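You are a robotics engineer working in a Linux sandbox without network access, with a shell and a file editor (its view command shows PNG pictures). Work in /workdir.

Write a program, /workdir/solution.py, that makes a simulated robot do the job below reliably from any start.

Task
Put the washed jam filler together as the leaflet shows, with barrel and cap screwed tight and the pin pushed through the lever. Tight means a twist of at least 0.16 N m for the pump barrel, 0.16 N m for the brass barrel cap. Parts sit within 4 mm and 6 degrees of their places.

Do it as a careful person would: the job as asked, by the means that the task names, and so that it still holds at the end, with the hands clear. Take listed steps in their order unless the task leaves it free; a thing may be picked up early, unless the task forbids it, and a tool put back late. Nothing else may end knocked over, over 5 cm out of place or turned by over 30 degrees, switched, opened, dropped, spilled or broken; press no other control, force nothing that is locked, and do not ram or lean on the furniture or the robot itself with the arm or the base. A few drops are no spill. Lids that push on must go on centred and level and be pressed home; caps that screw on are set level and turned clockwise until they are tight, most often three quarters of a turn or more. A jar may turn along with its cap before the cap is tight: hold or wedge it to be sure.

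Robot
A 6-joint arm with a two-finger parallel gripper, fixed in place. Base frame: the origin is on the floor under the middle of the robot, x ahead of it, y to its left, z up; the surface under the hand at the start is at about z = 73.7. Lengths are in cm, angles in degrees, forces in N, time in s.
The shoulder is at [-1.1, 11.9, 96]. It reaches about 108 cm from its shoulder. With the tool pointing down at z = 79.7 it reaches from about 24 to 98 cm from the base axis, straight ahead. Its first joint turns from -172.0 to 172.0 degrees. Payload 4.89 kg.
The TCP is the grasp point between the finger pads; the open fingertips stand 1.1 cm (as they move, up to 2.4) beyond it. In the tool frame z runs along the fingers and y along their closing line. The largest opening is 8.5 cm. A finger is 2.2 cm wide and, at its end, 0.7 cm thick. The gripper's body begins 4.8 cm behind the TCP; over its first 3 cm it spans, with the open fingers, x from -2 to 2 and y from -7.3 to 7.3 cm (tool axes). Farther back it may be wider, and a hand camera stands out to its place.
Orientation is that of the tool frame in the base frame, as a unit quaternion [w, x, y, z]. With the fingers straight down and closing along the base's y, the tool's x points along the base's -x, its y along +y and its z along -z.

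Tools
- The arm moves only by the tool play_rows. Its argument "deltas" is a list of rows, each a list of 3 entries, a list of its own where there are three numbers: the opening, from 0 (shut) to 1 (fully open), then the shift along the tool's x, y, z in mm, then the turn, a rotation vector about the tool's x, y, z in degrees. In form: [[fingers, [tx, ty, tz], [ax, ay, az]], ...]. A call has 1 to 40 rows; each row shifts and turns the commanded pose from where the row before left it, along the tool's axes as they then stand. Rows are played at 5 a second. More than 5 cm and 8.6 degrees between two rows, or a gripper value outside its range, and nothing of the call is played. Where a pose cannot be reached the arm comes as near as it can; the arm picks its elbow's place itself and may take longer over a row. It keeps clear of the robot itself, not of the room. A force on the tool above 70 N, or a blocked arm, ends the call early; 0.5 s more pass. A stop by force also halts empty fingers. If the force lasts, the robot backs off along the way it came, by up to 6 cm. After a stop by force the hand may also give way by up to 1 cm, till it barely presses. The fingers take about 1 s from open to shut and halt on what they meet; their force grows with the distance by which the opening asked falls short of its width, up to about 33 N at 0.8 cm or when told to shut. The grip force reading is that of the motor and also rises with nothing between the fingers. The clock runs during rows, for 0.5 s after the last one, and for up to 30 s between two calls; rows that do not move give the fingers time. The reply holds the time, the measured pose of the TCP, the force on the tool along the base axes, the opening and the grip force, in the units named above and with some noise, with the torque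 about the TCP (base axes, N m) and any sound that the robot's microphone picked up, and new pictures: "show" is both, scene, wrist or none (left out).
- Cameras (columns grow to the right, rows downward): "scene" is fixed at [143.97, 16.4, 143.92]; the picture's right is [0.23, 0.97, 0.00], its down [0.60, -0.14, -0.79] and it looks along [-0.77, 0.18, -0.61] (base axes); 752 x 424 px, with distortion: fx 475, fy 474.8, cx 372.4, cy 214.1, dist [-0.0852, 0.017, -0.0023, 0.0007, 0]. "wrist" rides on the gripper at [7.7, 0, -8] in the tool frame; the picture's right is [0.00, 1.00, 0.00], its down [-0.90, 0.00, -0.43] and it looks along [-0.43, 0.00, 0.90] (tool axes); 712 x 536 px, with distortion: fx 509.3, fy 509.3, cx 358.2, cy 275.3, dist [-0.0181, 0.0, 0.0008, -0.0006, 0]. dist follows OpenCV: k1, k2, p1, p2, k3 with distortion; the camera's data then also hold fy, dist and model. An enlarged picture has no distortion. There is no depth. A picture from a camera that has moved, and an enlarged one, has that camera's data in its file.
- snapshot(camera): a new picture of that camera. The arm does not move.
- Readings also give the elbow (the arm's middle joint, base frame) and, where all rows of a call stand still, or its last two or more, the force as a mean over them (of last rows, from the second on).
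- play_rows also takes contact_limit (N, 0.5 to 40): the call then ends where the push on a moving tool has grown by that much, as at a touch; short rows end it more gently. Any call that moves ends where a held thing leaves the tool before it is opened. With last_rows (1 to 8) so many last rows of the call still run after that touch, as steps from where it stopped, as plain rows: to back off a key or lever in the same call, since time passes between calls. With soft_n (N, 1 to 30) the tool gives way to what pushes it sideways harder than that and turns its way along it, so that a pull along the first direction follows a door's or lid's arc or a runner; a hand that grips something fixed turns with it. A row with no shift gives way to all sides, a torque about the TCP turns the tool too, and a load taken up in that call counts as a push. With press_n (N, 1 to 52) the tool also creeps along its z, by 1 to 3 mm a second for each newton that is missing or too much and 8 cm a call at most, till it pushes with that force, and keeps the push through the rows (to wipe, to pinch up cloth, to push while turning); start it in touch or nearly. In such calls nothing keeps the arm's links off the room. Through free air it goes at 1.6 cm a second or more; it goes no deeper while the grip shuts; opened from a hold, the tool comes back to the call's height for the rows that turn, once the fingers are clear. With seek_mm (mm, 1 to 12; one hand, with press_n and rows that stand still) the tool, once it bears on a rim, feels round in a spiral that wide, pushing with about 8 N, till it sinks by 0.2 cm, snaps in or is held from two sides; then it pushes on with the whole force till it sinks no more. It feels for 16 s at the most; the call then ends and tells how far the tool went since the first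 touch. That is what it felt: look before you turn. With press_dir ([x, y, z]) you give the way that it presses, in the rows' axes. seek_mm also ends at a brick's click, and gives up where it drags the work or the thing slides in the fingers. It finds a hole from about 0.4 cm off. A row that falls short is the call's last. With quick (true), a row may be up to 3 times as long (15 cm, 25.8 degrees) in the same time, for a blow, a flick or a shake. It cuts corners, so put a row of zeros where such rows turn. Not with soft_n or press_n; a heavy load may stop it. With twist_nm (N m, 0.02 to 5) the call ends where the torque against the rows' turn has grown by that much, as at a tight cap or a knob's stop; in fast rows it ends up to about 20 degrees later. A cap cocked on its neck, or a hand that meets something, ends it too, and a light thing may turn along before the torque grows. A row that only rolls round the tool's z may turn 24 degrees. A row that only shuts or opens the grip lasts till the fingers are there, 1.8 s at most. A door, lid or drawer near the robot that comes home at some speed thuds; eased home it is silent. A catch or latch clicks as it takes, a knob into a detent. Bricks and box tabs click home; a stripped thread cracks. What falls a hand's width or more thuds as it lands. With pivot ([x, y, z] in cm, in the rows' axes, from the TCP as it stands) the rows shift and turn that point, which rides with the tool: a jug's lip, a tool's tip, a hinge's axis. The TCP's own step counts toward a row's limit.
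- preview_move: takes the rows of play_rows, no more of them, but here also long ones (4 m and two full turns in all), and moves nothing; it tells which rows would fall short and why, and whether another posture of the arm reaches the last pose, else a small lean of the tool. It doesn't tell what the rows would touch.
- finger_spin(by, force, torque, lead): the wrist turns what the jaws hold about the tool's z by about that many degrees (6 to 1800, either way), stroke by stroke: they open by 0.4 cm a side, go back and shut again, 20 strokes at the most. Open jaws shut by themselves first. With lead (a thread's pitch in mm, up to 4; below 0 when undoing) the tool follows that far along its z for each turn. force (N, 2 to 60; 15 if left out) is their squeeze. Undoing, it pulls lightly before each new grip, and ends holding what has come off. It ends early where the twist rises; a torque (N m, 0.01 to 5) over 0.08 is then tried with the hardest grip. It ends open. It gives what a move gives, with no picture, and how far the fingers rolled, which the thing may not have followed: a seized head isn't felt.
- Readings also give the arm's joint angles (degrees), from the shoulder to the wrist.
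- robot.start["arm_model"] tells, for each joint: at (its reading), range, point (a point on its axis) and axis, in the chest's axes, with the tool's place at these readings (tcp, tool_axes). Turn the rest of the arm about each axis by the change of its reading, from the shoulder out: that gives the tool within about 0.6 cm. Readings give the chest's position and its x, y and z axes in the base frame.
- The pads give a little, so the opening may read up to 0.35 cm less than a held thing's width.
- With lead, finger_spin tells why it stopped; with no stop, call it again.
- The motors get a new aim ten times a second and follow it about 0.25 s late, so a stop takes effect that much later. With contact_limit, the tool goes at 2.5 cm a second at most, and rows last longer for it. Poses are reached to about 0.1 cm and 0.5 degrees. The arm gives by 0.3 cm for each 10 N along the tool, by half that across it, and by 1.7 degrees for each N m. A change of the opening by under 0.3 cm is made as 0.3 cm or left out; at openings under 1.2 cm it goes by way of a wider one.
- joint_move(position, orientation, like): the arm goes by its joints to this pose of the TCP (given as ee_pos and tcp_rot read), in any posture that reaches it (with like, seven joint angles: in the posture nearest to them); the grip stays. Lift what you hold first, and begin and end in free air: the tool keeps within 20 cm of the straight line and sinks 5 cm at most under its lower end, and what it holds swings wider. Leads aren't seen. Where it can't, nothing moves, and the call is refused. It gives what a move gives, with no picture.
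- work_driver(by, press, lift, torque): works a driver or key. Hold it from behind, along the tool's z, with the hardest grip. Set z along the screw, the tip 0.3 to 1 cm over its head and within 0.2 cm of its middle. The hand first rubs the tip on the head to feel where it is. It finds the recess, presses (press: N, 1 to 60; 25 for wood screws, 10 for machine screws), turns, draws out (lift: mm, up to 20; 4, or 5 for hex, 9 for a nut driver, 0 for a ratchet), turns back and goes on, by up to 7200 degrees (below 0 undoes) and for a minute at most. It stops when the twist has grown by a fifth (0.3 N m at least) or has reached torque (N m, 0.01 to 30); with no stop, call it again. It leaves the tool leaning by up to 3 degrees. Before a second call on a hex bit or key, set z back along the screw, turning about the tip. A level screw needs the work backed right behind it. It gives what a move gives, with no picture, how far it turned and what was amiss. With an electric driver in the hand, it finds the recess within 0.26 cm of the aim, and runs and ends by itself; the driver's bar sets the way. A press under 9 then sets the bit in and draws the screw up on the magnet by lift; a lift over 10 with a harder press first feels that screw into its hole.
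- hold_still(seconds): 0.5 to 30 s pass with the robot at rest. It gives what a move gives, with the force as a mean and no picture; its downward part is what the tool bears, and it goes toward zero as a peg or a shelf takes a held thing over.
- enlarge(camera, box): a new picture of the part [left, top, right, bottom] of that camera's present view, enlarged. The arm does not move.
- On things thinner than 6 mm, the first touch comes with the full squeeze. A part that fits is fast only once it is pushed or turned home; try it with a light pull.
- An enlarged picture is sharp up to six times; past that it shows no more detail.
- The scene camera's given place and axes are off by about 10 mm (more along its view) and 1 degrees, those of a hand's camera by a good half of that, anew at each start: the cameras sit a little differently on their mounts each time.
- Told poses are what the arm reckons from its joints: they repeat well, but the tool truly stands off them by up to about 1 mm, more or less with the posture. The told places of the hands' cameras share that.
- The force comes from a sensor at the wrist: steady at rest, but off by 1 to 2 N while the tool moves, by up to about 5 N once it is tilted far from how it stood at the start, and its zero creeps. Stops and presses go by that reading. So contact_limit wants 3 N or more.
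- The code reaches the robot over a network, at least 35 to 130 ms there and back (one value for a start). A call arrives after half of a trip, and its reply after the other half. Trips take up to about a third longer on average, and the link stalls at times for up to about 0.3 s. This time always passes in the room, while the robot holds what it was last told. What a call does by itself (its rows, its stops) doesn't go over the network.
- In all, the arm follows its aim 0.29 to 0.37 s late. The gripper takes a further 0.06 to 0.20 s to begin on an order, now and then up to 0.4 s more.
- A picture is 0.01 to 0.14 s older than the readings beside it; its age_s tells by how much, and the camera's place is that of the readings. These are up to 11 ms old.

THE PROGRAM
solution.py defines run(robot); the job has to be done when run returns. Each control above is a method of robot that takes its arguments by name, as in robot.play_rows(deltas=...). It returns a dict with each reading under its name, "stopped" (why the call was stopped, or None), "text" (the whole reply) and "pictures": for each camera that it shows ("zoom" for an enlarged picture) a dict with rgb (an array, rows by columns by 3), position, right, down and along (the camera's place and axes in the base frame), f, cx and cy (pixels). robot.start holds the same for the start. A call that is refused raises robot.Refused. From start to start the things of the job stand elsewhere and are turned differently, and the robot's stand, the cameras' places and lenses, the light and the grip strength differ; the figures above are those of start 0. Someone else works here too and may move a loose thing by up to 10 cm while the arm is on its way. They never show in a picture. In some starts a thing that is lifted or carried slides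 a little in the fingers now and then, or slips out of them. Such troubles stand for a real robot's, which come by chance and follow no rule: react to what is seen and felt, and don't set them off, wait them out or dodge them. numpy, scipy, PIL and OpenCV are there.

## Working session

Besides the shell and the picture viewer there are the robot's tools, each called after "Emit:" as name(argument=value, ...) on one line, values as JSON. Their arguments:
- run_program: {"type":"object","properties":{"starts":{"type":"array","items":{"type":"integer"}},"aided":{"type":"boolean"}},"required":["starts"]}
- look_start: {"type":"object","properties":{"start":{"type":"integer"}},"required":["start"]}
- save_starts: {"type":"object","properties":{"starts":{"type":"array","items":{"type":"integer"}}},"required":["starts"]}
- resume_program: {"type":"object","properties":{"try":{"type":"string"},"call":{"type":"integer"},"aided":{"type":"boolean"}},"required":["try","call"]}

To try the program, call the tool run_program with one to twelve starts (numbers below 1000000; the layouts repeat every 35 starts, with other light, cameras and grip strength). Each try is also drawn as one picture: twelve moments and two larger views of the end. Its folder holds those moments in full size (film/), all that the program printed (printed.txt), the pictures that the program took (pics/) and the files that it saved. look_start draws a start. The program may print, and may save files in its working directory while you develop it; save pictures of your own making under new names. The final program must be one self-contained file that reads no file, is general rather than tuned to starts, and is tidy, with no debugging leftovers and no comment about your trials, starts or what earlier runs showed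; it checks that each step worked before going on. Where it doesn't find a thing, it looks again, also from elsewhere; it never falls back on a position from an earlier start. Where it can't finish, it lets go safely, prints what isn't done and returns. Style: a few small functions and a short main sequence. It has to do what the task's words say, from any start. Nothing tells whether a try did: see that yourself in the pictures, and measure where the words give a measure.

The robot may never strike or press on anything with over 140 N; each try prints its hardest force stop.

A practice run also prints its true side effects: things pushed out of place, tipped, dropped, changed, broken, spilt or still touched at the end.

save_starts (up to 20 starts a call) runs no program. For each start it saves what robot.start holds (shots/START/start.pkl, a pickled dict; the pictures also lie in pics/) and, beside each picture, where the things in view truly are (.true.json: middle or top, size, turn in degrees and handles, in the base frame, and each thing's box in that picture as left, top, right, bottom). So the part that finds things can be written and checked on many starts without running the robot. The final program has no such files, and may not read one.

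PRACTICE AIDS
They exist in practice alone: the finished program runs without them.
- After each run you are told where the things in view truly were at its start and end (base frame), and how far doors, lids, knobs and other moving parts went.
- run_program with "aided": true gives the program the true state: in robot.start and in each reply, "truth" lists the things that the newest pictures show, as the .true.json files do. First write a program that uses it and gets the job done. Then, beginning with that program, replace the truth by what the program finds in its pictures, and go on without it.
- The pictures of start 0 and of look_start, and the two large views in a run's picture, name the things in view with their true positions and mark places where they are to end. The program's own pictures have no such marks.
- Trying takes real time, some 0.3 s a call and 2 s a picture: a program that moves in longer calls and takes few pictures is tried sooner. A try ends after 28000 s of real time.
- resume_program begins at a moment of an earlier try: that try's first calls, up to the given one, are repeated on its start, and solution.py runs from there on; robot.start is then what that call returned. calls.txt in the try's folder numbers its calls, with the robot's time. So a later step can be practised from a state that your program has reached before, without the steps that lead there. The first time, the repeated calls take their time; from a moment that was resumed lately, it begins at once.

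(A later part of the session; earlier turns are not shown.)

```bash
cd /workdir && diff /tmp/src_038/h_task.py src/h_task.py; cat src/d_arm.py
```

```text
30d29
<         return tries
125,132c124,136
<     """Slides the lever's eye over the fork until it drops in, too lightly to swivel it. Returns whether it is in."""
<     across, idle = unit(seated[:3, 1] * [1, 1, 0]), arm.force
<     for side in (0, 0.3, -0.3, 0.45, -0.45):
<         if side:
<             arm.feel(shift(side * across + (0.1 - shortfall(arm, seated, way)) * way) @ seated, 0.06)
<             arm.line(shift(GIVE * (arm.force - idle) @ across * across) @ arm.T)
<         arm.feel(shift(shortfall(arm, seated, way) * way) @ arm.T, 0.15, 3)
<         if shortfall(arm, seated, way) < 0.6:
---
>     """Lowers the lever bit by bit, lest it swivel, and slides its eye off a cheek of the fork. Returns whether it is in."""
>     arm.rest()
>     across, force, torque = unit(seated[:3, 1] * [1, 1, 0]), arm.force, arm.torque
> 
>     def hangs_free():
>         arm.rest()
>         return abs((arm.torque - torque) @ across) < 0.07
> 
>     for side in (0.3, -0.3, 0.45, -0.45, 0):
>         while (free := hangs_free()) and shortfall(arm, seated, way) > 1.3:
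>             if arm.feel(shift(0.3 * way) @ arm.T, 0.1, 3):
>                 break
>         if free and shortfall(arm, seated, way) <= 1.3:
134c138,141
<             return True
---
>             if shortfall(arm, seated, way) < 0.6:
>                 return True
>         arm.feel(shift(side * across + (0.1 - shortfall(arm, seated, way)) * way) @ seated, 0.06)
>         arm.line(shift(GIVE * (arm.force - force) @ across * across) @ arm.T)


# ---------------------------------------------------------------- the arm

SHOULDER = np.array([6.0, 0, 96])
UPPER_ARM, FOREARM, WRIST_SIDE, WRIST, HAND = 42.5, 39.2, 13.4, 10.0, 24.22
JOINT_RANGES = np.array([[-165, 165], [-90, 108], [11, 160], [-60, 268], [20, 160], [-171, 171]])
RISE = np.array([0, -1, 0, -1, 0, 0])  # raises the arm and keeps the tool's attitude
CIRCLE = np.array([heading(a)[:2] for a in range(0, 360, 20)])
OPEN = 8.5
GIVE = 0.04  # cm for each newton of a press


def joints_for(T):
    """The joint angles that put the tool at this pose with the elbow up, or None."""
    z = T[:3, 2]
    centre = T[:3, 3] - HAND * z - SHOULDER
    if np.hypot(*centre[:2]) < 20:
        return None
    q1 = np.arctan2(centre[1], centre[0]) - np.arcsin(WRIST_SIDE / np.hypot(*centre[:2]))
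    plane = np.array([[np.cos(q1), np.sin(q1), 0], [-np.sin(q1), np.cos(q1), 0], Z])
    (x, y, z), centre = T[:3, :3].T @ plane.T, plane @ centre
    link = unit([-z[2], 0, z[0]])
    out, _, up = centre - WRIST * link
    cosine = (out ** 2 + up ** 2 - UPPER_ARM ** 2 - FOREARM ** 2) / (2 * UPPER_ARM * FOREARM)
    q3 = np.arccos(np.clip(cosine, -1, 1))
    q2 = np.arctan2(out, up) - np.arctan2(FOREARM * np.sin(q3), UPPER_ARM + FOREARM * cosine)
    q = np.degrees([q1, q2, q3, q2 + q3 + np.arctan2(link[2], link[0]), np.arccos(np.clip(z[1], -1, 1)),
                    np.arctan2(y @ link, -x @ link)])
    return q if np.all((q > JOINT_RANGES[:, 0]) & (q < JOINT_RANGES[:, 1])) else None


def arm_at(joints):
    """The tool's pose, and balls (x, y, z, radius) that enclose the arm's links and its elbow's drum."""
    q1, q2, q3, q4, q5, q6 = np.radians(joints)
    out, side, pitch = heading(joints[0]), heading(joints[0] + 90), q2 + q3 - q4
    link, down = out * np.cos(pitch) - Z * np.sin(pitch), -out * np.sin(pitch) - Z * np.cos(pitch)
    z, across = side * np.cos(q5) + down * np.sin(q5), side * np.sin(q5) - down * np.cos(q5)
    elbow = SHOULDER + UPPER_ARM * (out * np.sin(q2) + Z * np.cos(q2))
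    wrist = elbow + FOREARM * (out * np.sin(q2 + q3) + Z * np.cos(q2 + q3))
    centre = wrist + WRIST_SIDE * side + WRIST * link
    links = [(SHOULDER + 13.8 * side, elbow + 13.8 * side, 6.0, 16), (elbow - side, elbow + 20 * side, 7.0, 2),
             (elbow + 0.7 * side, wrist + 0.7 * side + 3 * unit(wrist - elbow), 6.0, 16),
             (wrist - 4 * side, wrist + WRIST_SIDE * side, 5.7, 7), (centre - 14 * link, centre, 5.6, 6),
             (centre - 4 * z, centre + 5 * z, 5.2, 4)]
    rim = elbow + 7.5 * CIRCLE @ [out, Z]
    balls = np.vstack([balls_on(np.linspace(a, b, count), radius) for a, b, radius, count in links]
                      + [balls_on(rim + offset * side, 2.6) for offset in range(-4, 21, 3)])
    axes = [across * np.sin(q6) - link * np.cos(q6), across * np.cos(q6) + link * np.sin(q6), z]
    return pose(np.transpose(axes), centre + HAND * z), balls


def own_distance(joints, points):
    """How far the points are from the space that the robot keeps free round its shoulder and upper arm."""
    hinge = SHOULDER + 13.8 * heading(joints[0] + 90)
    elbow = hinge + UPPER_ARM * apply(turn(hinge - SHOULDER, joints[1]), Z)
    core = np.vstack([np.linspace(SHOULDER, hinge, 3), np.linspace(hinge, elbow, 9), SHOULDER - 8 * Z])
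    return np.linalg.norm(points[:, None] - core, axis=2) - 12


def balls_on(points, radius):
    return np.c_[points, np.full(len(points), radius)]


@functools.lru_cache(128)
def hand_balls(gap):
    return np.vstack([balls_on(PALM.points(1.5), 0.7)] + [
        balls_on(solid.skin(0.4)[0], 0) if solid.drawn else balls_on(solid.skin(0.8)[0], 0.1)
        for solid in fingers(gap).solids])


def within_ranges(joints):
    return np.clip(joints, *(JOINT_RANGES + [-3, 3]).T)


def ladder(joints):
    """This posture and ever higher ones: straight up as far as the arm reaches, then by the shoulder."""
    T, rungs = arm_at(joints)[0], [joints]
    for height in (3, 7, 12, 18, 25, 33, 42):
        higher = joints_for(shift(height * Z) @ T)
        rungs.append(within_ranges(rungs[-1] + 5 * RISE) if higher is None else higher)
    return rungs


def joint_way(a, b, step):
    """Joint angles from a (left out) to b, so that no point of the hand goes farther than step at a time."""
    poses = [arm_at(q)[0] for q in np.linspace(a, b, 7)]
    length, degrees = 6 * np.max([apart(*pair) for pair in zip(poses, poses[1:])], axis=0)
    return list(np.linspace(a, b, int(max(length, degrees * 0.53) / step) + 2)[1:])


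def straight_way(a, b):
    """Joint angles between a and b that keep the TCP on the straight line, as far as it is in reach."""
    poses = [arm_at(q)[0] for q in np.linspace(a, b, 6)]
    places = np.linspace(poses[0][:3, 3], poses[-1][:3, 3], 6)
    return [q for T, place in zip(poses[1:-1], places[1:]) if (q := joints_for(pose(T[:3, :3], place))) is not None]


class Arm:
    """The robot's controls, and its latest readings."""

    def __init__(self, robot):
        self.robot, self.opening, self.preload = robot, robot.start["finger_gap"], np.zeros(3)
        self.read(robot.start)

    def read(self, reply):
        w, x, y, z = reply["tcp_rot"]
        self.T = pose(Rotation.from_quat([x, y, z, w]).as_matrix(), reply["ee_pos"])
        self.joints = np.delete(reply["joint angles"], 2)
        self.gap, self.force, self.torque = reply["finger_gap"], np.array(reply["force"]), np.array(reply["torque"])
        return reply

    @property
    def aim(self):
        """The commanded pose: after a press it lies deeper than the tool."""
        return shift(self.preload) @ self.T

    def follow(self, poses, **options):
        """Plays the poses as rows. Returns why the arm stopped early, or None."""
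        for first in range(0, len(poses), 40):
            chunk = poses[first:first + 40]
            steps = [inv(a) @ b for a, b in zip([self.aim] + chunk, chunk)]
            rows = [[float(np.clip(self.opening / OPEN, 0, 1)), (10 * step[:3, 3]).tolist(),
                     np.degrees(rotvec(step)).tolist()] for step in steps]
            try:
                stopped = self.read(self.robot.play_rows(deltas=rows, **options))["stopped"]
            except self.robot.Refused as refusal:
                raise Failed(f"a move was refused ({refusal})") from refusal
            self.preload = np.zeros(3)
            if stopped:
                return stopped
        return None

    def line(self, goal, step=2.0, **options):
        return self.follow(between(self.T, goal, step, 6) + [goal], **options)

    def feel(self, goal, step=0.5, limit=5):
        """Goes slowly and straight to the goal. Returns whether a touch ended the move."""
        return bool(self.line(goal, step, contact_limit=limit))

    def press(self, way, force, **options):
        if not self.follow([self.aim] * 8, press_n=force, press_dir=(way @ self.T[:3, :3]).tolist(), **options):
            self.preload = GIVE * force * way

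    def grip(self, opening):
        if abs(opening - self.opening) > 0.1:
            self.opening, preload = opening, self.preload
            self.follow([self.aim] * 3)
            self.preload = preload

    def rest(self):
        self.read(self.robot.hold_still(seconds=1))

    def picture(self, camera, box=None):
        height, width = self.robot.start["pictures"][camera]["rgb"].shape[:2]
        return self.robot.enlarge(camera=camera, box=box or [0, 0, width, height])["pictures"]["zoom"]
```

```bash
cd /workdir && cat src/e_parts.py src/b_models.py; cat exp/x_lever.py exp/lv.py; cat exp/debug.py
```

```text
# ---------------------------------------------------------------- how things lie, are held and go in

UPRIGHT, LYING, FLAT, UPSIDE_DOWN = np.eye(4), turn(Y, 90), turn(X, 90), turn(Y, 180)
ROUND, TWO_FOLD = range(0, 360, 10), (0, 180)
ON_RACK = (-0.2, 1.6)
ASKEW = (0.5, 0.5, 0.8, 10, 10, 5)  # the doubt about a fallen thing's pose
Grip = collections.namedtuple("Grip", "T width cost")


def pinches(points, width, bites, pitches, roll=0, cost=0.0):
    """Grips in a part's frame. Pitch 0 comes from its top end; the fingertips pass the point by the bite."""
    return [Grip(turn(Z, roll) @ shift(point) @ turn(Y, 180 + pitch) @ shift(0, 0, bite - fingertip(width)),
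                 width, cost + 2 * (bites[0] - bite)) for point in points for bite in bites for pitch in pitches]


def side_pinches(heights, width, depths, roll=0, cost=0.0):
    """Grips across a thin part that lies low. The pads' leading corners pass its axis by the depth."""
    grips = []
    for (rank, height), depth, lean, flip in itertools.product(enumerate(heights), depths, both_ways(0, 14, 28, 42, 54), TWO_FOLD):
        slope, side = np.tan(np.radians(abs(lean) + 0.01)), np.sign(lean + 0.01)
        touch = min(depth * (slope + 1 / slope), 2.2 * np.hypot(1, slope))
        corner = shift(depth, 0, height + side * (touch / 2 - depth * slope))
        grips.append(Grip(turn(Z, roll) @ corner @ turn(Y, 90 + lean) @ shift(1.1 * side, 0, -fingertip(width)) @ turn(Z, flip),
                          width, cost + 0.4 * rank + 3 * (depths[0] - depth)))
    return grips


def both_ways(*pitches):
    return sorted({sign * pitch for pitch in pitches for sign in (-1, 1)}, key=abs)


class Thing:
    """Something on the table: the attitudes it is usually found in, and how high over the table."""

    def __init__(self, name, shape, usual=(UPRIGHT,), lifts=(0,), symmetry=(0,), unusual=()):
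        self.name, self.shape, self.lifts, self.symmetry = name, shape, lifts, symmetry
        self.usual = [resting(shape, T) for T in usual]
        self.rests = self.usual + [resting(shape, T) for T in unusual]
        self.rolls = (0, 90) if symmetry is TWO_FOLD else (0,)
        self.slants = [resting(shape, turn(Y, pitch) @ turn(Z, roll)) for pitch in range(0, 181, 18) for roll in self.rolls]
        lean = 6 if lifts is ON_RACK else 0.15
        self.doubt = (0.5, 0.5, 0.03 + max(lifts) / 2, lean, lean, 5)

    def is_round(self, rest):
        """Whether it looks the same from all sides in this attitude."""
        return self.symmetry is ROUND and abs(rest[2, 2]) > 0.98

    def lookalikes(self, T):
        """This pose, and those that it is easily taken for from afar."""
        return [T @ turn(X, flip, self.shape.middle) @ turn(Z, roll) for flip in TWO_FOLD for roll in self.rolls]

    def equivalents(self, T):
        """All poses that are the same as this one, given the thing's symmetry."""
        if self.symmetry is ROUND and abs(T[2, 2]) < 0.98:
            T = frame(T[:3, 3], T[:3, 2], np.cross(Z, T[:3, 2]))
        return [T @ turn(Z, roll) for roll in self.symmetry]

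    def nearest(self, T, other):
        """Of all poses that are the same as T, the one that is turned most like the other."""
        if self.symmetry is ROUND:
            return frame(T[:3, 3], T[:3, 2], other[:3, 1])
        return min(self.equivalents(T), key=lambda same: apart(same, other)[1])

    def miss(self, A, B, view=None):
        """How far apart two poses are as far as the job cares. A single view can't judge depth."""
        a, b = (apply(T, self.shape.points(1.0)) for T in (A, self.nearest(B, A)))
        misses = b - a if view is None else np.cross(b - a, unit(a - view.told[:3, 3]))[view.shows(a)]
        return np.mean(np.linalg.norm(misses, axis=1)) if len(misses) else np.inf

    def levelled(self, T):
        """This pose, put right if it is all but one in which the thing rests on a level top."""
        if self is spring and T[2, 2] < 0:
            T = self.lookalikes(T)[1]
        for rest in () if self is nozzle else self.rests:
            axis = unit(T[:3, 2] * [1, 1, 0]) * np.hypot(*rest[:2, 2]) + rest[2, 2] * Z
            if angle(T[:3, 2], axis) < 5 and self.symmetry is ROUND and abs(rest[0, 2] * rest[2, 2]) < 0.01:
                return swing(T[:3, 2], axis, apply(T, self.shape.middle)) @ T
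        return T


class Part(Thing):
    """A part of the filler: its seat on the base, the way out of that seat, and its grips.

    The spare grips serve only to set it down in a handier pose. It is pressed home with the push, and its
    thread takes it down the last stretch of that length.
    """

    def __init__(self, name, shape, seat, out, grips, spare_grips=(), symmetry=ROUND, push=0, thread=0, **more):
        super().__init__(name, shape, symmetry=symmetry, **more)
        self.push, self.thread = push, thread
        self.seat, self.out, self.grips, self.seating = seat, np.array(out, float), [*grips, *spare_grips], len(grips)


FROM_TOP = both_ways(0, 12, 24, 36)

base = Thing("base", BASE, lifts=(-1.5, 1.5))
rack = Thing("drying rack", RACK)
stand = Thing("hopper stand", STAND, symmetry=ROUND)
table = Thing("table", TABLE)
leaflet = Part("leaflet", LEAFLET, None, Z,
               [grip._replace(T=BOARD @ shift(x, 30.1, -0.2) @ turn(X, -90) @ grip.T) for x in both_ways(0, 9, 19)
                for roll in TWO_FOLD for grip in pinches([-1.2 * Z], 0.35, [0.8], both_ways(0, 20, 40, 60), roll)],
               symmetry=(0,))

pan = Part("drip pan", PAN, TRAY, 0.4 * Z,
           pinches([1.2 * Z], 5.56, [0.6, 0.35], FROM_TOP, roll=90),
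           pinches([1.2 * Z], 7.18, [0.6], FROM_TOP, cost=1.5) + pinches([0.6 * Z], 7.18, [0.6], [180], cost=1.5)
           + pinches([(x, 0, 0.9) for x in (-1.5, 1.5)], 5.56, [0], both_ways(45, 90, 135, 150, 180), roll=90, cost=1),
           symmetry=TWO_FOLD, unusual=[UPSIDE_DOWN, FLAT])
nozzle = Part("nozzle", NOZZLE, PORT @ shift(0, 0, -2.2), -2.2 * Y,
              side_pinches([3.6], 2.28, [0.8, 0.5]) + side_pinches([5.7, 7.2], 0.86, [0.8, 0.5, 0.25], cost=0.6),
              side_pinches([0.7], 1.18, [0.5], cost=2) + side_pinches([8.6], 0.86, [0.25], cost=2),
              push=7, usual=[LYING], lifts=ON_RACK)
valve = Part("valve", VALVE, shift(0, 0, 5.9), 1.2 * Z,
             pinches([2.5 * Z], 1.2, [0.6, 0.3], FROM_TOP) + side_pinches([2.75, 3.1], 1.2, [0.4, 0.2], cost=1),
             side_pinches([1.35], 2.42, [0.5], cost=2), unusual=[turn(Y, 110), turn(Y, 70)])
spring = Part("spring", SPRING, shift(0, 0, 7.08), 2 * Z,
              pinches([2.2 * Z], 3.7, [0.9], FROM_TOP) + pinches([2 * Z], 3.7, [0.7], both_ways(40, 50), cost=0.5),
              pinches([1.8 * Z], 3.7, [0.7], both_ways(70, 90, 110, 135, 180)), unusual=[LYING])
barrel = Part("barrel", BARREL, shift(0, 0, 5.9), 4.8 * Z, pinches([5 * Z], 4.9, [0.9], [0]),
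              pinches([4 * Z], 4.9, [1.3], both_ways(25, 35, 45, 55, 70, 90, 110, 135)),
              thread=0.66, usual=[LYING], unusual=[UPRIGHT, UPSIDE_DOWN])
piston = Part("piston", PISTON, shift(0, 0, 10.75), 2.3 * Z,
              pinches([4.4 * Z], 1.2, [1], FROM_TOP) + side_pinches([4.2], 1.2, [0.6, 0.3], cost=1),
              pinches([0.8 * Z], 3.9, [0.6], both_ways(90, 135, 160), cost=1),
              unusual=[LYING, turn(Y, 108)])
cap = Part("cap", CAP, shift(0, 0, 11.8), 4.6 * Z, pinches([0.9 * Z], 5.56, [0.6], [0]),
           pinches([0.9 * Z], 5.56, [0.3, 0], both_ways(0, 12, 24, 36, 45, 90), cost=0.6)
           + pinches([0.8 * Z], 5.56, [0.3, 0], both_ways(135, 145, 180), cost=0.6),
           thread=0.75, unusual=[UPSIDE_DOWN, LYING])
lever = Part("lever", LEVER, shift(FORK[:3, 3]) @ LYING, 2.2 * Z,
             side_pinches([6.2, 7.8, 4.6, 9.2, 2.8], 0.96, [0.55, 0.3]),
             side_pinches([6.2, 9.2, 3.2], 1.18, [0.45, 0.2], roll=90),
             symmetry=TWO_FOLD, usual=[LYING, FLAT], lifts=ON_RACK)
pin = Part("pin", PIN, FORK @ shift(0, 0, -1.87), -3.05 * Y, side_pinches([4.45], 1.6, [0.55, 0.3, 0.15]),
           [grip._replace(T=shift(0, 0, 2.69) @ FLAT @ grip.T)
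            for roll in TWO_FOLD for grip in pinches([0.6 * X, -0.6 * X], 5.38, [0.3, 0.1], [0], roll, cost=1)]
           + side_pinches([1.8, 1.0], 0.56, [0.21], cost=3),
           push=8, usual=[LYING], lifts=ON_RACK)
hopper = Part("hopper", HOPPER, SOCKET @ shift(0, 0, 5.98), 1.4 * Z,
              pinches([(0, 5, 10.8), (0, -5, 10.8)], 0.42, [1.2], both_ways(0, 15, 30)),
              pinches([2.3 * Z], 4.8, [0.6], both_ways(100, 120, 140, 160), cost=2),
              push=5, usual=[UPRIGHT, turn(Y, 63)], lifts=(0, 0.5), unusual=[LYING, UPSIDE_DOWN])
lid = Part("lid", LID, SOCKET @ shift(0, 0, 17.36), 0.7 * Z, pinches([2.2 * Z], 2.1, [0.9, 0.6], FROM_TOP),
           [Grip(frame((3.4 + fingertip(0.93), 0, 0.47), -X, side * Z), 0.93, 2) for side in (1, -1)],
           push=15, unusual=[turn(Y, 153), turn(Y, 30)])

ORDER = [pan, nozzle, valve, spring, barrel, piston, cap, lever, pin, hopper, lid]
THINGS = [rack, hopper, stand, lid, cap, pan, valve, lever, pin, piston, barrel, nozzle, spring]


@functools.cache
def seated_solids(part):
    return [Solid(s.profile, s.colour, s.half, part.seat @ s.at, drawn=False) for s in part.shape.solids]


def assembly(*parts):
    """The base with these parts on it. They hide it, but their own edges are not looked for."""
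    return Shape(*BASE.solids, *[solid for part in parts for solid in seated_solids(part)])


# ---------------------------------------------------------------- the things of the job

def wire_ring(radius, height, wire):
    around = np.radians(np.arange(0, 360, 30))
    return Solid(np.c_[radius + wire * np.cos(around), height + wire * np.sin(around)], "steel")


# Places on the base, whose origin is on the table under the barrel's axis.
PORT = shift(0, -5.7, 4.52) @ turn(X, 90)
FORK = shift(-7.5, 0, 17.1) @ turn(X, 90)
SOCKET = shift(0, 9.51, 0)
TRAY = shift(0, -10.11, 1.1)

TABLE_HALF, TABLE_HEIGHT = np.array([60, 31]), 73.7
TABLE = Shape(block((-60, 60), (-31, 31), (-3, 0), "wood"))
BASE = Shape(
    block((-10.02, 5.98), (-14.18, 13.53), (0.1, 1.09), "steel", 0.15),
    block((-2.98, 2.98), (-3.47, 12.49), (1.09, 5.89), "steel", 0.15),
    Solid([(0.85, 5.89), (1.96, 5.89), (1.96, 6.93), (1.8, 7.09), (0.95, 7.09), (0.85, 6.99)], "steel"),
    Solid([(1.75, 5.89), (2.4, 5.89), (2.4, 7.34), (1.9, 7.34), (1.75, 7.19)], "steel", at=SOCKET),
    Solid([(0.63, -2.23), (1.26, -2.23), (1.26, 0), (0.78, 0), (0.63, -0.15)], "steel", at=PORT),
    tube(0.04, 0.37, 0, 0.32, "black", half=(2.9, 3.7), at=TRAY),
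    block((-8.69, -6.31), (-1.14, 1.14), (1.09, 16.15), "steel", 0.15),
    block((-8.69, -8.45), (-0.55, 0.55), (16.15, 17.39), "steel"),
    tube(0.42, 1.19, 0.55, 1.15, "steel", at=FORK),
    tube(0.42, 1.19, -1.15, -0.55, "steel", at=FORK))
RACK = Shape(
    block((-10, 10), (-8.5, 8.5), (0, 0.5), "green", 0.12),
    *[block((x - a, x + a), (y - b, y + b), (0.5, top), "green") for x, y, a, b, top in [
        (-5.6, 6.0, 0.25, 0.8, 2.5), (2.0, 6.0, 0.25, 0.8, 2.5), (-4.05, -1.35, 0.78, 0.25, 2.7),
        (-4.05, -5.35, 1.3, 0.25, 2.1), (5.55, 1.1, 1.05, 0.25, 2.3), (5.55, -5.95, 0.88, 0.25, 2.6)]])
STAND = Shape(rod([(4.5, 0), (4.5, 0.5), (2.2, 0.5), (2.2, 1.5), (1.83, 1.5), (1.83, 0.5)], "green"))
BOARD = shift(0, -9.65, 0.55) @ turn(X, 60)
LEAFLET = Shape(
    block((-21, 21), (0, 30.1), (-0.4, 0), "white", at=BOARD),
    block((-21, 21), (-9, 9.65), (0, 0.3), "white"),
    block((-14, 14), (1, 18), (0, 4), "white", at=shift(0, 9.65, 0) @ turn(X, 104), drawn=False))

PAN = Shape(rod([(0.21, 0), (0.35, 0.04), (0.45, 0.14), (0.49, 0.28), (0.49, 1.81), (0.29, 1.81), (0.29, 0.2)], "black",
                half=(2.28, 3.08)))
NOZZLE = Shape(rod([(0.48, 0), (0.59, 0.11), (0.59, 2.2), (1.14, 2.2), (1.14, 4.02), (0.43, 4.25),
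                    (0.43, 8.6), (0.26, 9.6)], "steel"))
VALVE = Shape(rod([(0.72, 0), (0.8, 0.08), (0.8, 1.2), (1.21, 1.2), (1.21, 1.5), (1.05, 1.7), (0.6, 1.7),
                   (0.6, 3.1), (0.5, 3.2)], "red"))
SPRING = Shape(wire_ring(1.59, 3.5, 0.11), tube(1.52, 1.66, 0, 3.33, "steel"))
BARREL = Shape(Solid([(2.1, 0), (2.45, 0), (2.45, 5.96), (2.28, 5.96), (2.28, 7), (2.1, 7)], "steel"))
PISTON = Shape(rod([(1.85, 0), (1.95, 0.1), (1.95, 0.68)], "white"), rod([(1.95, 0.68), (1.95, 0.98)], "black"),
               rod([(1.95, 0.98), (1.95, 1.55)], "white"), rod([(0.6, 1.55), (0.6, 5.6), (0.5, 5.7)], "steel"))
CAP = Shape(Solid([(2.35, 0), (2.78, 0), (2.78, 1.6), (2.66, 1.71), (0.65, 1.71), (0.65, 1.1), (2.35, 1.1)], "yellow"))
LEVER = Shape(tube(0.42, 0.9, -0.5, 0.5, "steel", at=turn(X, 90)),
              block((-0.59, 0.59), (-0.48, 0.48), (0.75, 10.55), "steel"),
              rod([(0.87, 10.55), (1.03, 15.0), (0.72, 15.5)], "black"))
PIN = Shape(rod([(0.16, 0), (0.28, 0.18), (0.28, 3.02)], "steel"),
            rod([(0.7, 3.02), (0.8, 3.12), (0.8, 5.22), (0.65, 5.38)], "blue"))
HOPPER = Shape(Solid([(1.3, 0), (1.69, 0), (1.69, 1.36), (2.4, 1.36), (2.4, 3.4), (5.2, 6.8), (5.2, 12), (4.9, 12),
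                      (4.9, 6.9), (1.3, 3.4)], "white"))
LID = Shape(rod([(4.8, 0), (4.8, 0.62), (5.4, 0.62), (5.4, 0.93)], "yellow"),
            rod([(1.05, 0.93), (1.05, 3.1), (0.85, 3.3)], "black"))


# The plate that the arm stands on and the mast behind it, in the robot's frame.
PEDESTAL = Shape(block((-12, 17), (-21, 15), (70, 81), "black"), rod([(2.5, 81), (2.5, 170)], "black", at=shift(-6.3, -15.4, 0)))


def blanket(height):
    """The space over the table in which things may stand that have not been seen yet."""
    return Shape(block((-58, 58), (-29, 29), (0, height), "wood"))


def fingertip(gap):
    """How far the fingertips stand beyond the TCP at this opening."""
    return np.sqrt(32.5 - (gap / 2 - 0.55) ** 2) - 3.36


@functools.lru_cache(128)
def fingers(gap):
    y, tip, solids = gap / 2, fingertip(gap), []
    knee, hinge = np.array([0, y + 1.9, tip - 4.5]), np.array([0, 6.1, -6.3 - 0.36 * gap])
    for side in (np.eye(4), turn(Z, 180)):
        solids += [block((-1.1, 1.1), (y, y + 0.73), (tip - 3.7, tip), "black", at=side),
                   block((-0.8, 0.8), (y + 0.7, y + 1.42), (tip - 3.7, tip - 0.55), "black", at=side, drawn=False),
                   block((-1.95, 1.95), (y + 0.1, y + 1.5), (tip - 5.6, tip - 3.65), "black", at=side, drawn=False),
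                   block((-1.4, 1.4), (-0.75, 0.75), (-0.7, np.linalg.norm(hinge - knee) + 0.7), "black",
                         at=side @ frame(knee, hinge - knee, Y), drawn=False)]
    return Shape(*solids)


PALM = Shape(block((-2, 2), (-4.2, 4.2), (-9, -4.8), "black"),
             block((-3, 3), (-3.8, 3.8), (-10, -6.8), "black"),
             rod([(4, -20), (4, -8.5)], "black"),
             block((-5.8, -3), (-1.8, 1.8), (-12, -7.2), "black"),
             block((3, 10.6), (-1.9, 1.9), (-11.8, -7.2), "black"))

def _run(robot):
    robot.start = robot.play_rows(deltas=[[0, [0, 0, 0], [0, 0, 0]]], show='both')
    arm = Arm(robot); arm.opening = 0
    home = pose(arm.T[:3, :3], HOME); across = unit(home[:3, 1] * [1, 1, 0])
    for d in (0, 0.2, -0.2, 0.12, -0.12, 0.3, -0.3, 0, 0.2, -0.2):
        seated = shift(d * across) @ home
        arm.line(shift(3.4 * Z) @ seated, 0.5); arm.feel(shift(2.6 * Z) @ seated)
        print('PROBE', d, across)
        r = ease_in(arm, seated, -Z); arm.rest()
        print('RESULT', d, r, (arm.T - home)[:3, 3] @ across, (arm.T - home)[2, 3])
        arm.line(shift(0, 0, home[2, 3] + 3.4 - arm.T[2, 3]) @ arm.T, 0.5)
        arm.picture('wrist')
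HOME = [71.52, 34.92, 92.7]
import re,sys,numpy as np
A=lambda l,k: np.array(re.search(k+r'\[([^\]]*)\]',l).group(1).split(','),float)
home=np.array(eval(sys.argv[2])); m0=None; ac=None
for l in open(f'runs/{sys.argv[1]}/log.txt'):
    if l.startswith('PROBE'): ac=np.array(l[l.index('[')+1:l.index(']')].split(),float); m0=None; print(l.split()[1],end=': ')
    elif l.startswith('RESULT'): print(l.split()[2]); ac=None
    elif ac is not None and 'hold0' in l:
        m=A(l,' M')@ac; m0=m if m0 is None else m0; p=A(l,' p')-home
        print(f'({p@ac:.2f},{p[2]:.2f} M{m-m0:.2f})',end=' ')
    elif ac is not None and 'stopped' in l: print('!',end='')
    elif 'Error' in l: print(l)


# ======== development only
import pickle, traceback, time
np.set_printoptions(precision=2, suppress=True, linewidth=200)
_out = open('log.txt', 'w'); _print = print
def print(*a, **k):
    _print(*a, **k, file=_out, flush=True)
    if str(a[0]).startswith(('Stopped', 'Not ', 'The jam')): _print(*a)
NAME = {v: k for k, v in list(globals().items()) if isinstance(v, Thing)}
class Spy:
    def __init__(s, r): s.r = r; s.start = r.start; s.Refused = r.Refused; s.n = 0; s.truth = {}
    def __getattr__(s, name):
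        def f(**kw):
            r = getattr(s.r, name)(**kw); s.n += 1; s.last = r
            for t in r.get('truth', []): s.truth[t['name']] = t
            o = {k: (np.round(v, 2).tolist()) for k, v in kw.items() if k not in ('deltas', 'camera', 'box', 'show')}
            extra = [l for l in r['text'].split('\n') if l.split(':')[0] not in ('time_s','ee_pos','tcp_rot','force','torque','finger_gap','grip_force','joint angles','elbow','chest position','chest axes','mean force','truth','stops so far','hardest press of base, trunk or arm so far',"joints allow a turn about the tool's z of")]
            if name != 'enlarge' and 'ee_pos' in r:
                print(f"  #{s.n} t{r['time_s']:.0f} {name[:4]}{len(kw.get('deltas', []))} {o or ''} p{r['ee_pos']} F{r.get('mean force', r['force'])} M{r['torque']} g{r['finger_gap']}/{r['grip_force']}", ' '.join(extra)[:260])
            return r
        return f
LOG = []; MARK = {}
def wrap(owner, name, after=None, before=None):
    g = owner if isinstance(owner, dict) else None
    f = g[name] if g else getattr(owner, name)
    def w(*a, **k):
        b = before(*a, **k) if before else None
        t = time.process_time(); r = f(*a, **k); w.t = time.process_time() - t
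        if after: after(r, b, w.t, *a, **k)
        return r
    g.__setitem__(name, w) if g else setattr(owner, name, w)
def ps(T): return f"{T[:3,3]} z{T[:3,2]} x{T[:3,0]}"
def state(b): return dict(camera=b.camera.T, bodies={NAME[k]: v.T for k, v in b.bodies.items()}, held=b.held and b.held.T, mounted=[NAME[k] for k in b.mounted])
def _look(v, _, t, b):
    n = b.arm.robot.n; LOG.append(dict(n=n, tool=v.tool, gap=b.arm.gap, part=CUR[0], truth=dict(b.arm.robot.truth), fallen=[NAME[k] for k in b.fallen], **state(b))); v.n = n; print(f'  #{n} look')
CUR = [None]
G = globals()
wrap(Bench, 'look', _look)
TN=dict(pan='black drip pan',nozzle='filling nozzle',valve='red valve',spring='pump spring',barrel='pump barrel',piston='white piston',cap='brass barrel cap',lever='pump lever',pin='pivot pin',hopper='jam hopper',lid='orange hopper lid',base='jam filler base',leaflet='jam filler leaflet',rack='green drying rack',stand='green hopper stand')
def _tr(b, thing, body):
    t = b.arm.robot.truth.get(TN[NAME[thing]])
    return f"err {np.linalg.norm(body.middle - t['centre']):.1f}" if t else ''
wrap(Bench, 'find', lambda r, _, t, b, thing, views, *a: print(f' fit {NAME[thing]} {r[0].likeness:.2f} {r[0].middle} z{r[0].T[:3,2]}', [v.n for v in views], 'sifted' * views[0].sifted, _tr(b, thing, r[0]), [round(x.likeness, 2) for x in r[1:3]], f'{t:.0f}s'))
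LAST = [None]
wrap(Bench, 'refine', lambda r, *a: LAST.__setitem__(0, r))
wrap(Bench, 'sees', lambda r, _, t, b, thing, *a: print(f' fit {NAME[thing]} {LAST[0].likeness:.2f} {LAST[0].middle} z{LAST[0].T[:3,2]} [{b.arm.robot.n}]', r, _tr(b, thing, b.bodies[thing])))
wrap(Bench, 'calibrate_on_base', lambda r, _, t, b, views, blend: print(' camera', b.camera.T[:3, 3], np.degrees(rotvec(b.camera.T)), 'hand', blend.hand[0].T[:3, 3], 'base', ps(b.bodies[base].T), [round(support(sight([b.bodies[base]], [v], .1, ())), 2) for v in views]))
wrap(G, 'plan_move', lambda r, _, t, b, part: print(f' plan {t:.1f}s', *([f'cost {h.cost:.1f} open {h.opening:.1f} tilt {angle(h.tool[:3,2],-Z):.0f} q{joints_for(h.tool).round()}' for h in r[1:3]] + [r.taking.grip.T[:3, 3], 'stopover' if r.stopover is not None else ''] if r else ['NONE'])))
wrap(G, 'shoving_stroke', lambda r, _, t, b, part: print(' SHOVE', r and r[1]))
def _fit(r, old, t, bodies, views, *a, **k):
    b = bodies[0]
    if len(views) == 1 and 'free' not in k and len(b.shape.solids) > 9:
        print('   base', f'{r:.2f} moved', (b.T - old)[:3, 3])
wrap(G, 'fit', _fit, lambda bodies, *a, **k: bodies[0].T)
TRIES = []
wrap(G, 'fit', lambda r, _, t, bodies, *a, **k: TRIES.append((r, bodies[0].T)))
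def _check(r, old, t, l, view):
    r = TRIES[-10:]; r = [(r[0][0] + .15, r[0][1])] + [(s - .008 * apart(T, r[0][1])[1], T) for s, T in r[1:]]; TRIES.clear()
    d = lambda e: f"{e[0]:.2f} {apply(e[1], l.shape.middle) - apply(old, l.shape.middle)} {np.degrees(rotvec(e[1] @ inv(old))).round(1)}"
    best = max(r[1:], key=lambda e: e[0]); print('   held', d(r[0]), 'SLID' if best[0] > r[0][0] else 'loose', d(best), f'{t:.1f}s')
wrap(Load, 'check', _check, lambda l, v: l.T)
def _mount(b, step, part):
    if step is not build_up_to: return
    CUR[0] = NAME[part]; print('==', NAME[part], 'after call', b.arm.robot.n); MARK[NAME[part]] = dict(n=b.arm.robot.n, **state(b)); pickle.dump(MARK, open('mark.pkl', 'wb'))
wrap(G, 'persist', None, _mount)
wrap(G, 'advance', None, lambda b, part: CUR.__setitem__(0, NAME[part]))
REF = []
wrap(Bench, 'refine', lambda r, _, t, b, thing, T, *a: REF.append(f'{NAME[thing]} {r.likeness:.2f}/{thing.miss(T, r.T):.2f}'))
wrap(Bench, 'review', lambda r, old, t, b: print(' review', [v.n for v in r], *REF[:1], *REF[1:][-5:], *['LOOSE ' + NAME[p] for p in old if p not in b.mounted]), lambda b: REF.clear() or b.mounted)
_run = run
def run(robot):
    try: _run(Spy(robot))
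    except Exception: print(traceback.format_exc()); _print(traceback.format_exc()[-200:])
    finally: pickle.dump(LOG, open('log.pkl', 'wb'))
```

```bash
cd /workdir && cat src/g_plan.py
```

```text
# ---------------------------------------------------------------- choosing grips

Hold = collections.namedtuple("Hold", "cost tool opening grip")
Move = collections.namedtuple("Move", "cost taking leaving stopover")
BACK_OFF = 5.0  # how far before a grip the hand comes to rest
STAND_OFF = 1.2  # how far before its seat's mouth a part comes to rest
BRUSH = 0.12  # how much nearer the fingertips may come to the table than to other things


class Station:
    """A pose of a part, and the ways in which the hand can take or leave it there.

    The hand may come rolled about the part's axis or skewed about the vertical: the fingers turn the part as they shut.
    """

    def __init__(self, bench, part, T, lift=3 * Z, count=None, rolls=(0,), skews=(0,)):
        self.bench, self.part, self.T, self.lift = bench, part, T, lift
        self.options, self.holds = collections.defaultdict(list), {}
        top, *others = bench.obstacles(part)
        sunk = np.clip(top.T[2, 3] - Body(part.shape, T).foot, 0, 0.25)  # the table is no higher than what lies on it
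        self.others = [Body(TABLE, shift(-(sunk + BRUSH) * Z) @ top.T), *others]
        whims = [bench.whim() for _ in part.grips]
        for same, roll, skew, (k, grip) in itertools.product(part.equivalents(T), rolls, skews, enumerate(part.grips[:count])):
            tool = same @ turn(Z, roll) @ grip.T
            tool = turn(Z, skew, apply(tool, fingertip(grip.width) * Z)) @ tool if skew else tool
            joints = joints_for(tool) if tool[2, 2] < -0.4 else None
            if joints is not None:
                strain = (joints[5] / 170) ** 2 + ramp(joints[2], 35, 14) + ramp(abs(joints[4] - 90), 40, 70)
                slant = (angle(tool[:3, 2], -Z) + abs(roll) + 2 * abs(skew)) / 25
                self.options[k].append((grip.cost / 2 + slant + strain + whims[k], tool))
        self.least = {k: min(ease for ease, _ in options) for k, options in self.options.items()}

    def tightness(self, tool, width, opening):
        """How near the hand comes to other things as it grips, lifts, and comes or goes empty."""
        stages = [(tool, width), (tool, opening, Body(self.part.shape, self.T)),
                  (shift(self.lift) @ tool, width), (tool @ shift(0, 0, -BACK_OFF), opening),
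                  (shift(self.lift / 2) @ tool, width), (tool @ shift(0, 0, -2), opening)]
        cost = 0
        for place, gap, *itself in stages:
            joints = joints_for(place)
            gaps = [0] if joints is None else self.bench.gaps(joints, gap, self.others + itself)
            if min(gaps) < 0.08:
                return np.inf
            cost = max(cost, 2 * np.sum(ramp(gaps, 1.2, 0) ** 4))
        return cost

    def hold(self, k):
        """The best hold with the part's grip number k."""
        if k not in self.holds:
            grip = self.part.grips[k]
            best = Hold(np.inf, None, None, grip)
            for ease, tool in sorted(self.options[k], key=lambda option: option[0]):
                for slack, risk in ((2.0, 0), (1.2, 0.3), (0.7, 0.8)):
                    if ease + risk < best.cost - 0.3:
                        opening = min(max(grip.width + slack, 1.5), OPEN)
                        cost = ease + risk + self.tightness(tool, grip.width, opening)
                        best = Hold(cost, tool, opening, grip) if cost < best.cost else best
            self.holds[k] = best
        return self.holds[k]

    def usable(self):
        return any(self.hold(k).cost < np.inf for k in sorted(self.least, key=self.least.get))

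    def move_to(self, goal, limit=50):
        """The cost and the two holds of the best move to another station, if it costs under the limit."""
        best = (np.inf, None, None)
        for least, k in sorted((self.least[k] + goal.least[k], k) for k in self.least if k in goal.least):
            if least < limit - 0.5 and self.least[k] + goal.hold(k).cost < limit:
                cost = self.hold(k).cost + goal.hold(k).cost
                if cost < limit:
                    limit, best = cost, (cost, self.hold(k), goal.hold(k))
        return best


def unhandiness(bench, part, places):
    """How cramped, near the table's edge or hard to reach each place is for a part."""
    inside = np.min(TABLE_HALF - np.abs(apply(inv(bench.bodies[table].T), places)[:, :2]), axis=1)
    room = np.minimum(inside, bench.distance(places, part))
    stretch = np.abs(np.linalg.norm((places - SHOULDER)[:, :2], axis=1) - 68)
    return np.maximum(0, 12 - room) + np.maximum(0, stretch - 10) / 3 + 99 * (room < part.shape.radius + 0.5)


def free_spots(bench, part):
    """Places on the table with room round them, the handiest first."""
    places = bench.ground(3)
    cost = unhandiness(bench, part, places) + np.linalg.norm(places - bench.bodies[part].middle, axis=1) / 12
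    for _ in range(4):
        best = np.argmin(cost)
        if cost[best] < 99:
            yield places[best]
        cost[np.linalg.norm(places - places[best], axis=1) < 10] = 99


def is_clear(bench, part, tool, way, margin):
    """Whether the shut hand can come down to this pose, go this way and rise, touching nothing but the part."""
    postures = [joints_for(shift(move) @ tool) for move in (3 * Z, 0 * Z, way / 2, way, way + 3 * Z)]
    return all(q is not None and min(bench.gaps(q, 0, bench.obstacles(part))) > margin for q in postures)


def shoving_stroke(bench, part):
    """Where the shut fingertips come down beside a part that can't be gripped, and which way they shove it."""
    body = bench.bodies[part]
    points, ways = apply(body.T, part.shape.points(0.7)), np.array([heading(a) for a in range(0, 360, 10)])
    outward = unit((body.middle - SHOULDER) * [1, 1, 0])
    axes = [-Z] + [apply(turn(Z, aside), slant * outward) - Z for slant in (0.25, 0.4, 0.7) for aside in both_ways(0, 45)]
    for way in ways[np.argsort(unhandiness(bench, part, body.middle + 4 * ways) + [bench.whim() for _ in ways])[:22]]:
        if bench.distance(np.vstack([points + 0.4 * Z + step * way for step in (1, 2, 3, 4)]), part).min() < -0.15:
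            continue
        in_line = points[np.abs((points - body.middle) @ np.cross(Z, way)) < 1.5]
        behind = body.middle + (np.min((in_line - body.middle) @ way) - 2) * way
        for axis, yaw in itertools.product(axes, range(0, 360, 45)):
            tool = frame(behind, axis, apply(turn(Z, yaw), way)) @ shift(0, 0, -fingertip(0))
            tool = shift((max(body.foot, bench.bodies[table].T[2, 3]) + 0.3 - Body(fingers(0), tool).foot) * Z) @ tool
            if is_clear(bench, part, tool, 4.5 * way, 0.2) and min(bench.gaps(joints_for(tool), 0, [body])) > 0.2:
                return tool, way
    return None


def lies_flat(part, T):
    """Whether this is the lever with its eye's hole upright. The fingers can't take it by its cheeks then."""
    return part is lever and abs(T[2, 1]) > 0.7


def rolling_stroke(bench, T):
    """Where the shut fingertips press on the flat lever's handle, and which way they roll it onto its edge."""
    handle, along = apply(T, 13.2 * Z), unit(T[:3, 2] * [1, 1, 0])
    for side, flip in itertools.product((1, -1), repeat=2):
        way = side * np.cross(Z, along)
        tool = frame(handle - 0.7 * way + (0.97 + fingertip(0)) * Z, -Z, flip * along)
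        swept = np.vstack([apply(T, LEVER.points(1.0)) + step * way for step in (0, 1.5, 3)])
        if is_clear(bench, lever, tool, 3 * way, 1) and bench.distance(swept, lever).min() > 1:
            return tool, way
    return None


def plan_move(bench, part):
    """Holds to take the part and to leave it, and the pose to set it down in if it needs a new grip first."""
    out = bench.bodies[base].T[:3, :3] @ (part.out + STAND_OFF * unit(part.out))
    start = Station(bench, part, bench.bodies[part].T, rolls={lever: both_ways(0, 8, 16), pin: [0, 5]}.get(part, [0]))
    seat = Station(bench, part, bench.seat(part), out, part.seating)
    best = Move(*start.move_to(seat), None)
    if part is pin and best.cost >= 8:
        start = Station(bench, part, start.T, skews=both_ways(0, 12, 24))
    if not (start.usable() and seat.usable()):
        return None
    for spot in free_spots(bench, part):
        if best.cost < 8 or best.stopover is not None:
            break
        stops = [Station(bench, part, shift(spot) @ turn(Z, yaw) @ rest) for rest in part.rests
                 for yaw in ([0] if part.is_round(rest) else range(0, 360, 45))]
        onward = {stop: 4 + (stop.move_to(seat)[0] if not lies_flat(part, stop.T) else 9 if rolling_stroke(bench, stop.T) else np.inf)
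                  for stop in stops}
        for _ in range(3):
            for stop in sorted(stops, key=onward.get):
                cost, taking, leaving = start.move_to(stop, min(best.cost, 50) - onward[stop])
                if taking:
                    best = Move(cost + onward[stop], taking, leaving, stop.T)
            if best.taking:
                break
            onward = {stop: min(onward[stop], *(4 + stop.move_to(via, 50 - onward[via])[0] + onward[via] for via in stops))
                      for stop in stops}
    return best if best.taking else None


def leaflet_holds(bench, T):
    """Holds to take the leaflet and to leave it at this pose."""
    return Station(bench, leaflet, bench.bodies[leaflet].T, 0 * Z).move_to(Station(bench, leaflet, T, 0 * Z))[1:]


def leaflet_aside(bench, part):
    """A near pose of the leaflet in which it leaves the arm more room to move the part, or None."""
    body = bench.bodies.pop(leaflet)
    move = plan_move(bench, part)
    bench.bodies[leaflet] = body

    def cost(T):
        holds = [move.taking] + [move.leaving] * (move.stopover is None)
        room = min(min(bench.gaps(joints_for(hold.tool), hold.opening, [Body(LEAFLET, T)])) for hold in holds)
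        return apart(T, body.T)[0] - 8 * room

    poses = [body.T @ shift(x, y, 0) for x in range(-24, 25, 2) for y in (0, -3, -6, -9)] if move else []
    for T in itertools.takewhile(lambda T: apart(T, body.T)[0] > 1, sorted(poses, key=cost)):
        path = np.vstack([apply(P, LEAFLET.points(2.0)) for P in between(body.T, T, 3, 5)])
        on_table = np.all(np.abs((inv(bench.bodies[table].T) @ T)[:2, 3]) < TABLE_HALF - 5)
        if on_table and bench.distance(path, leaflet).min() > 1 and all(leaflet_holds(bench, T)):
            return T
    return None
```

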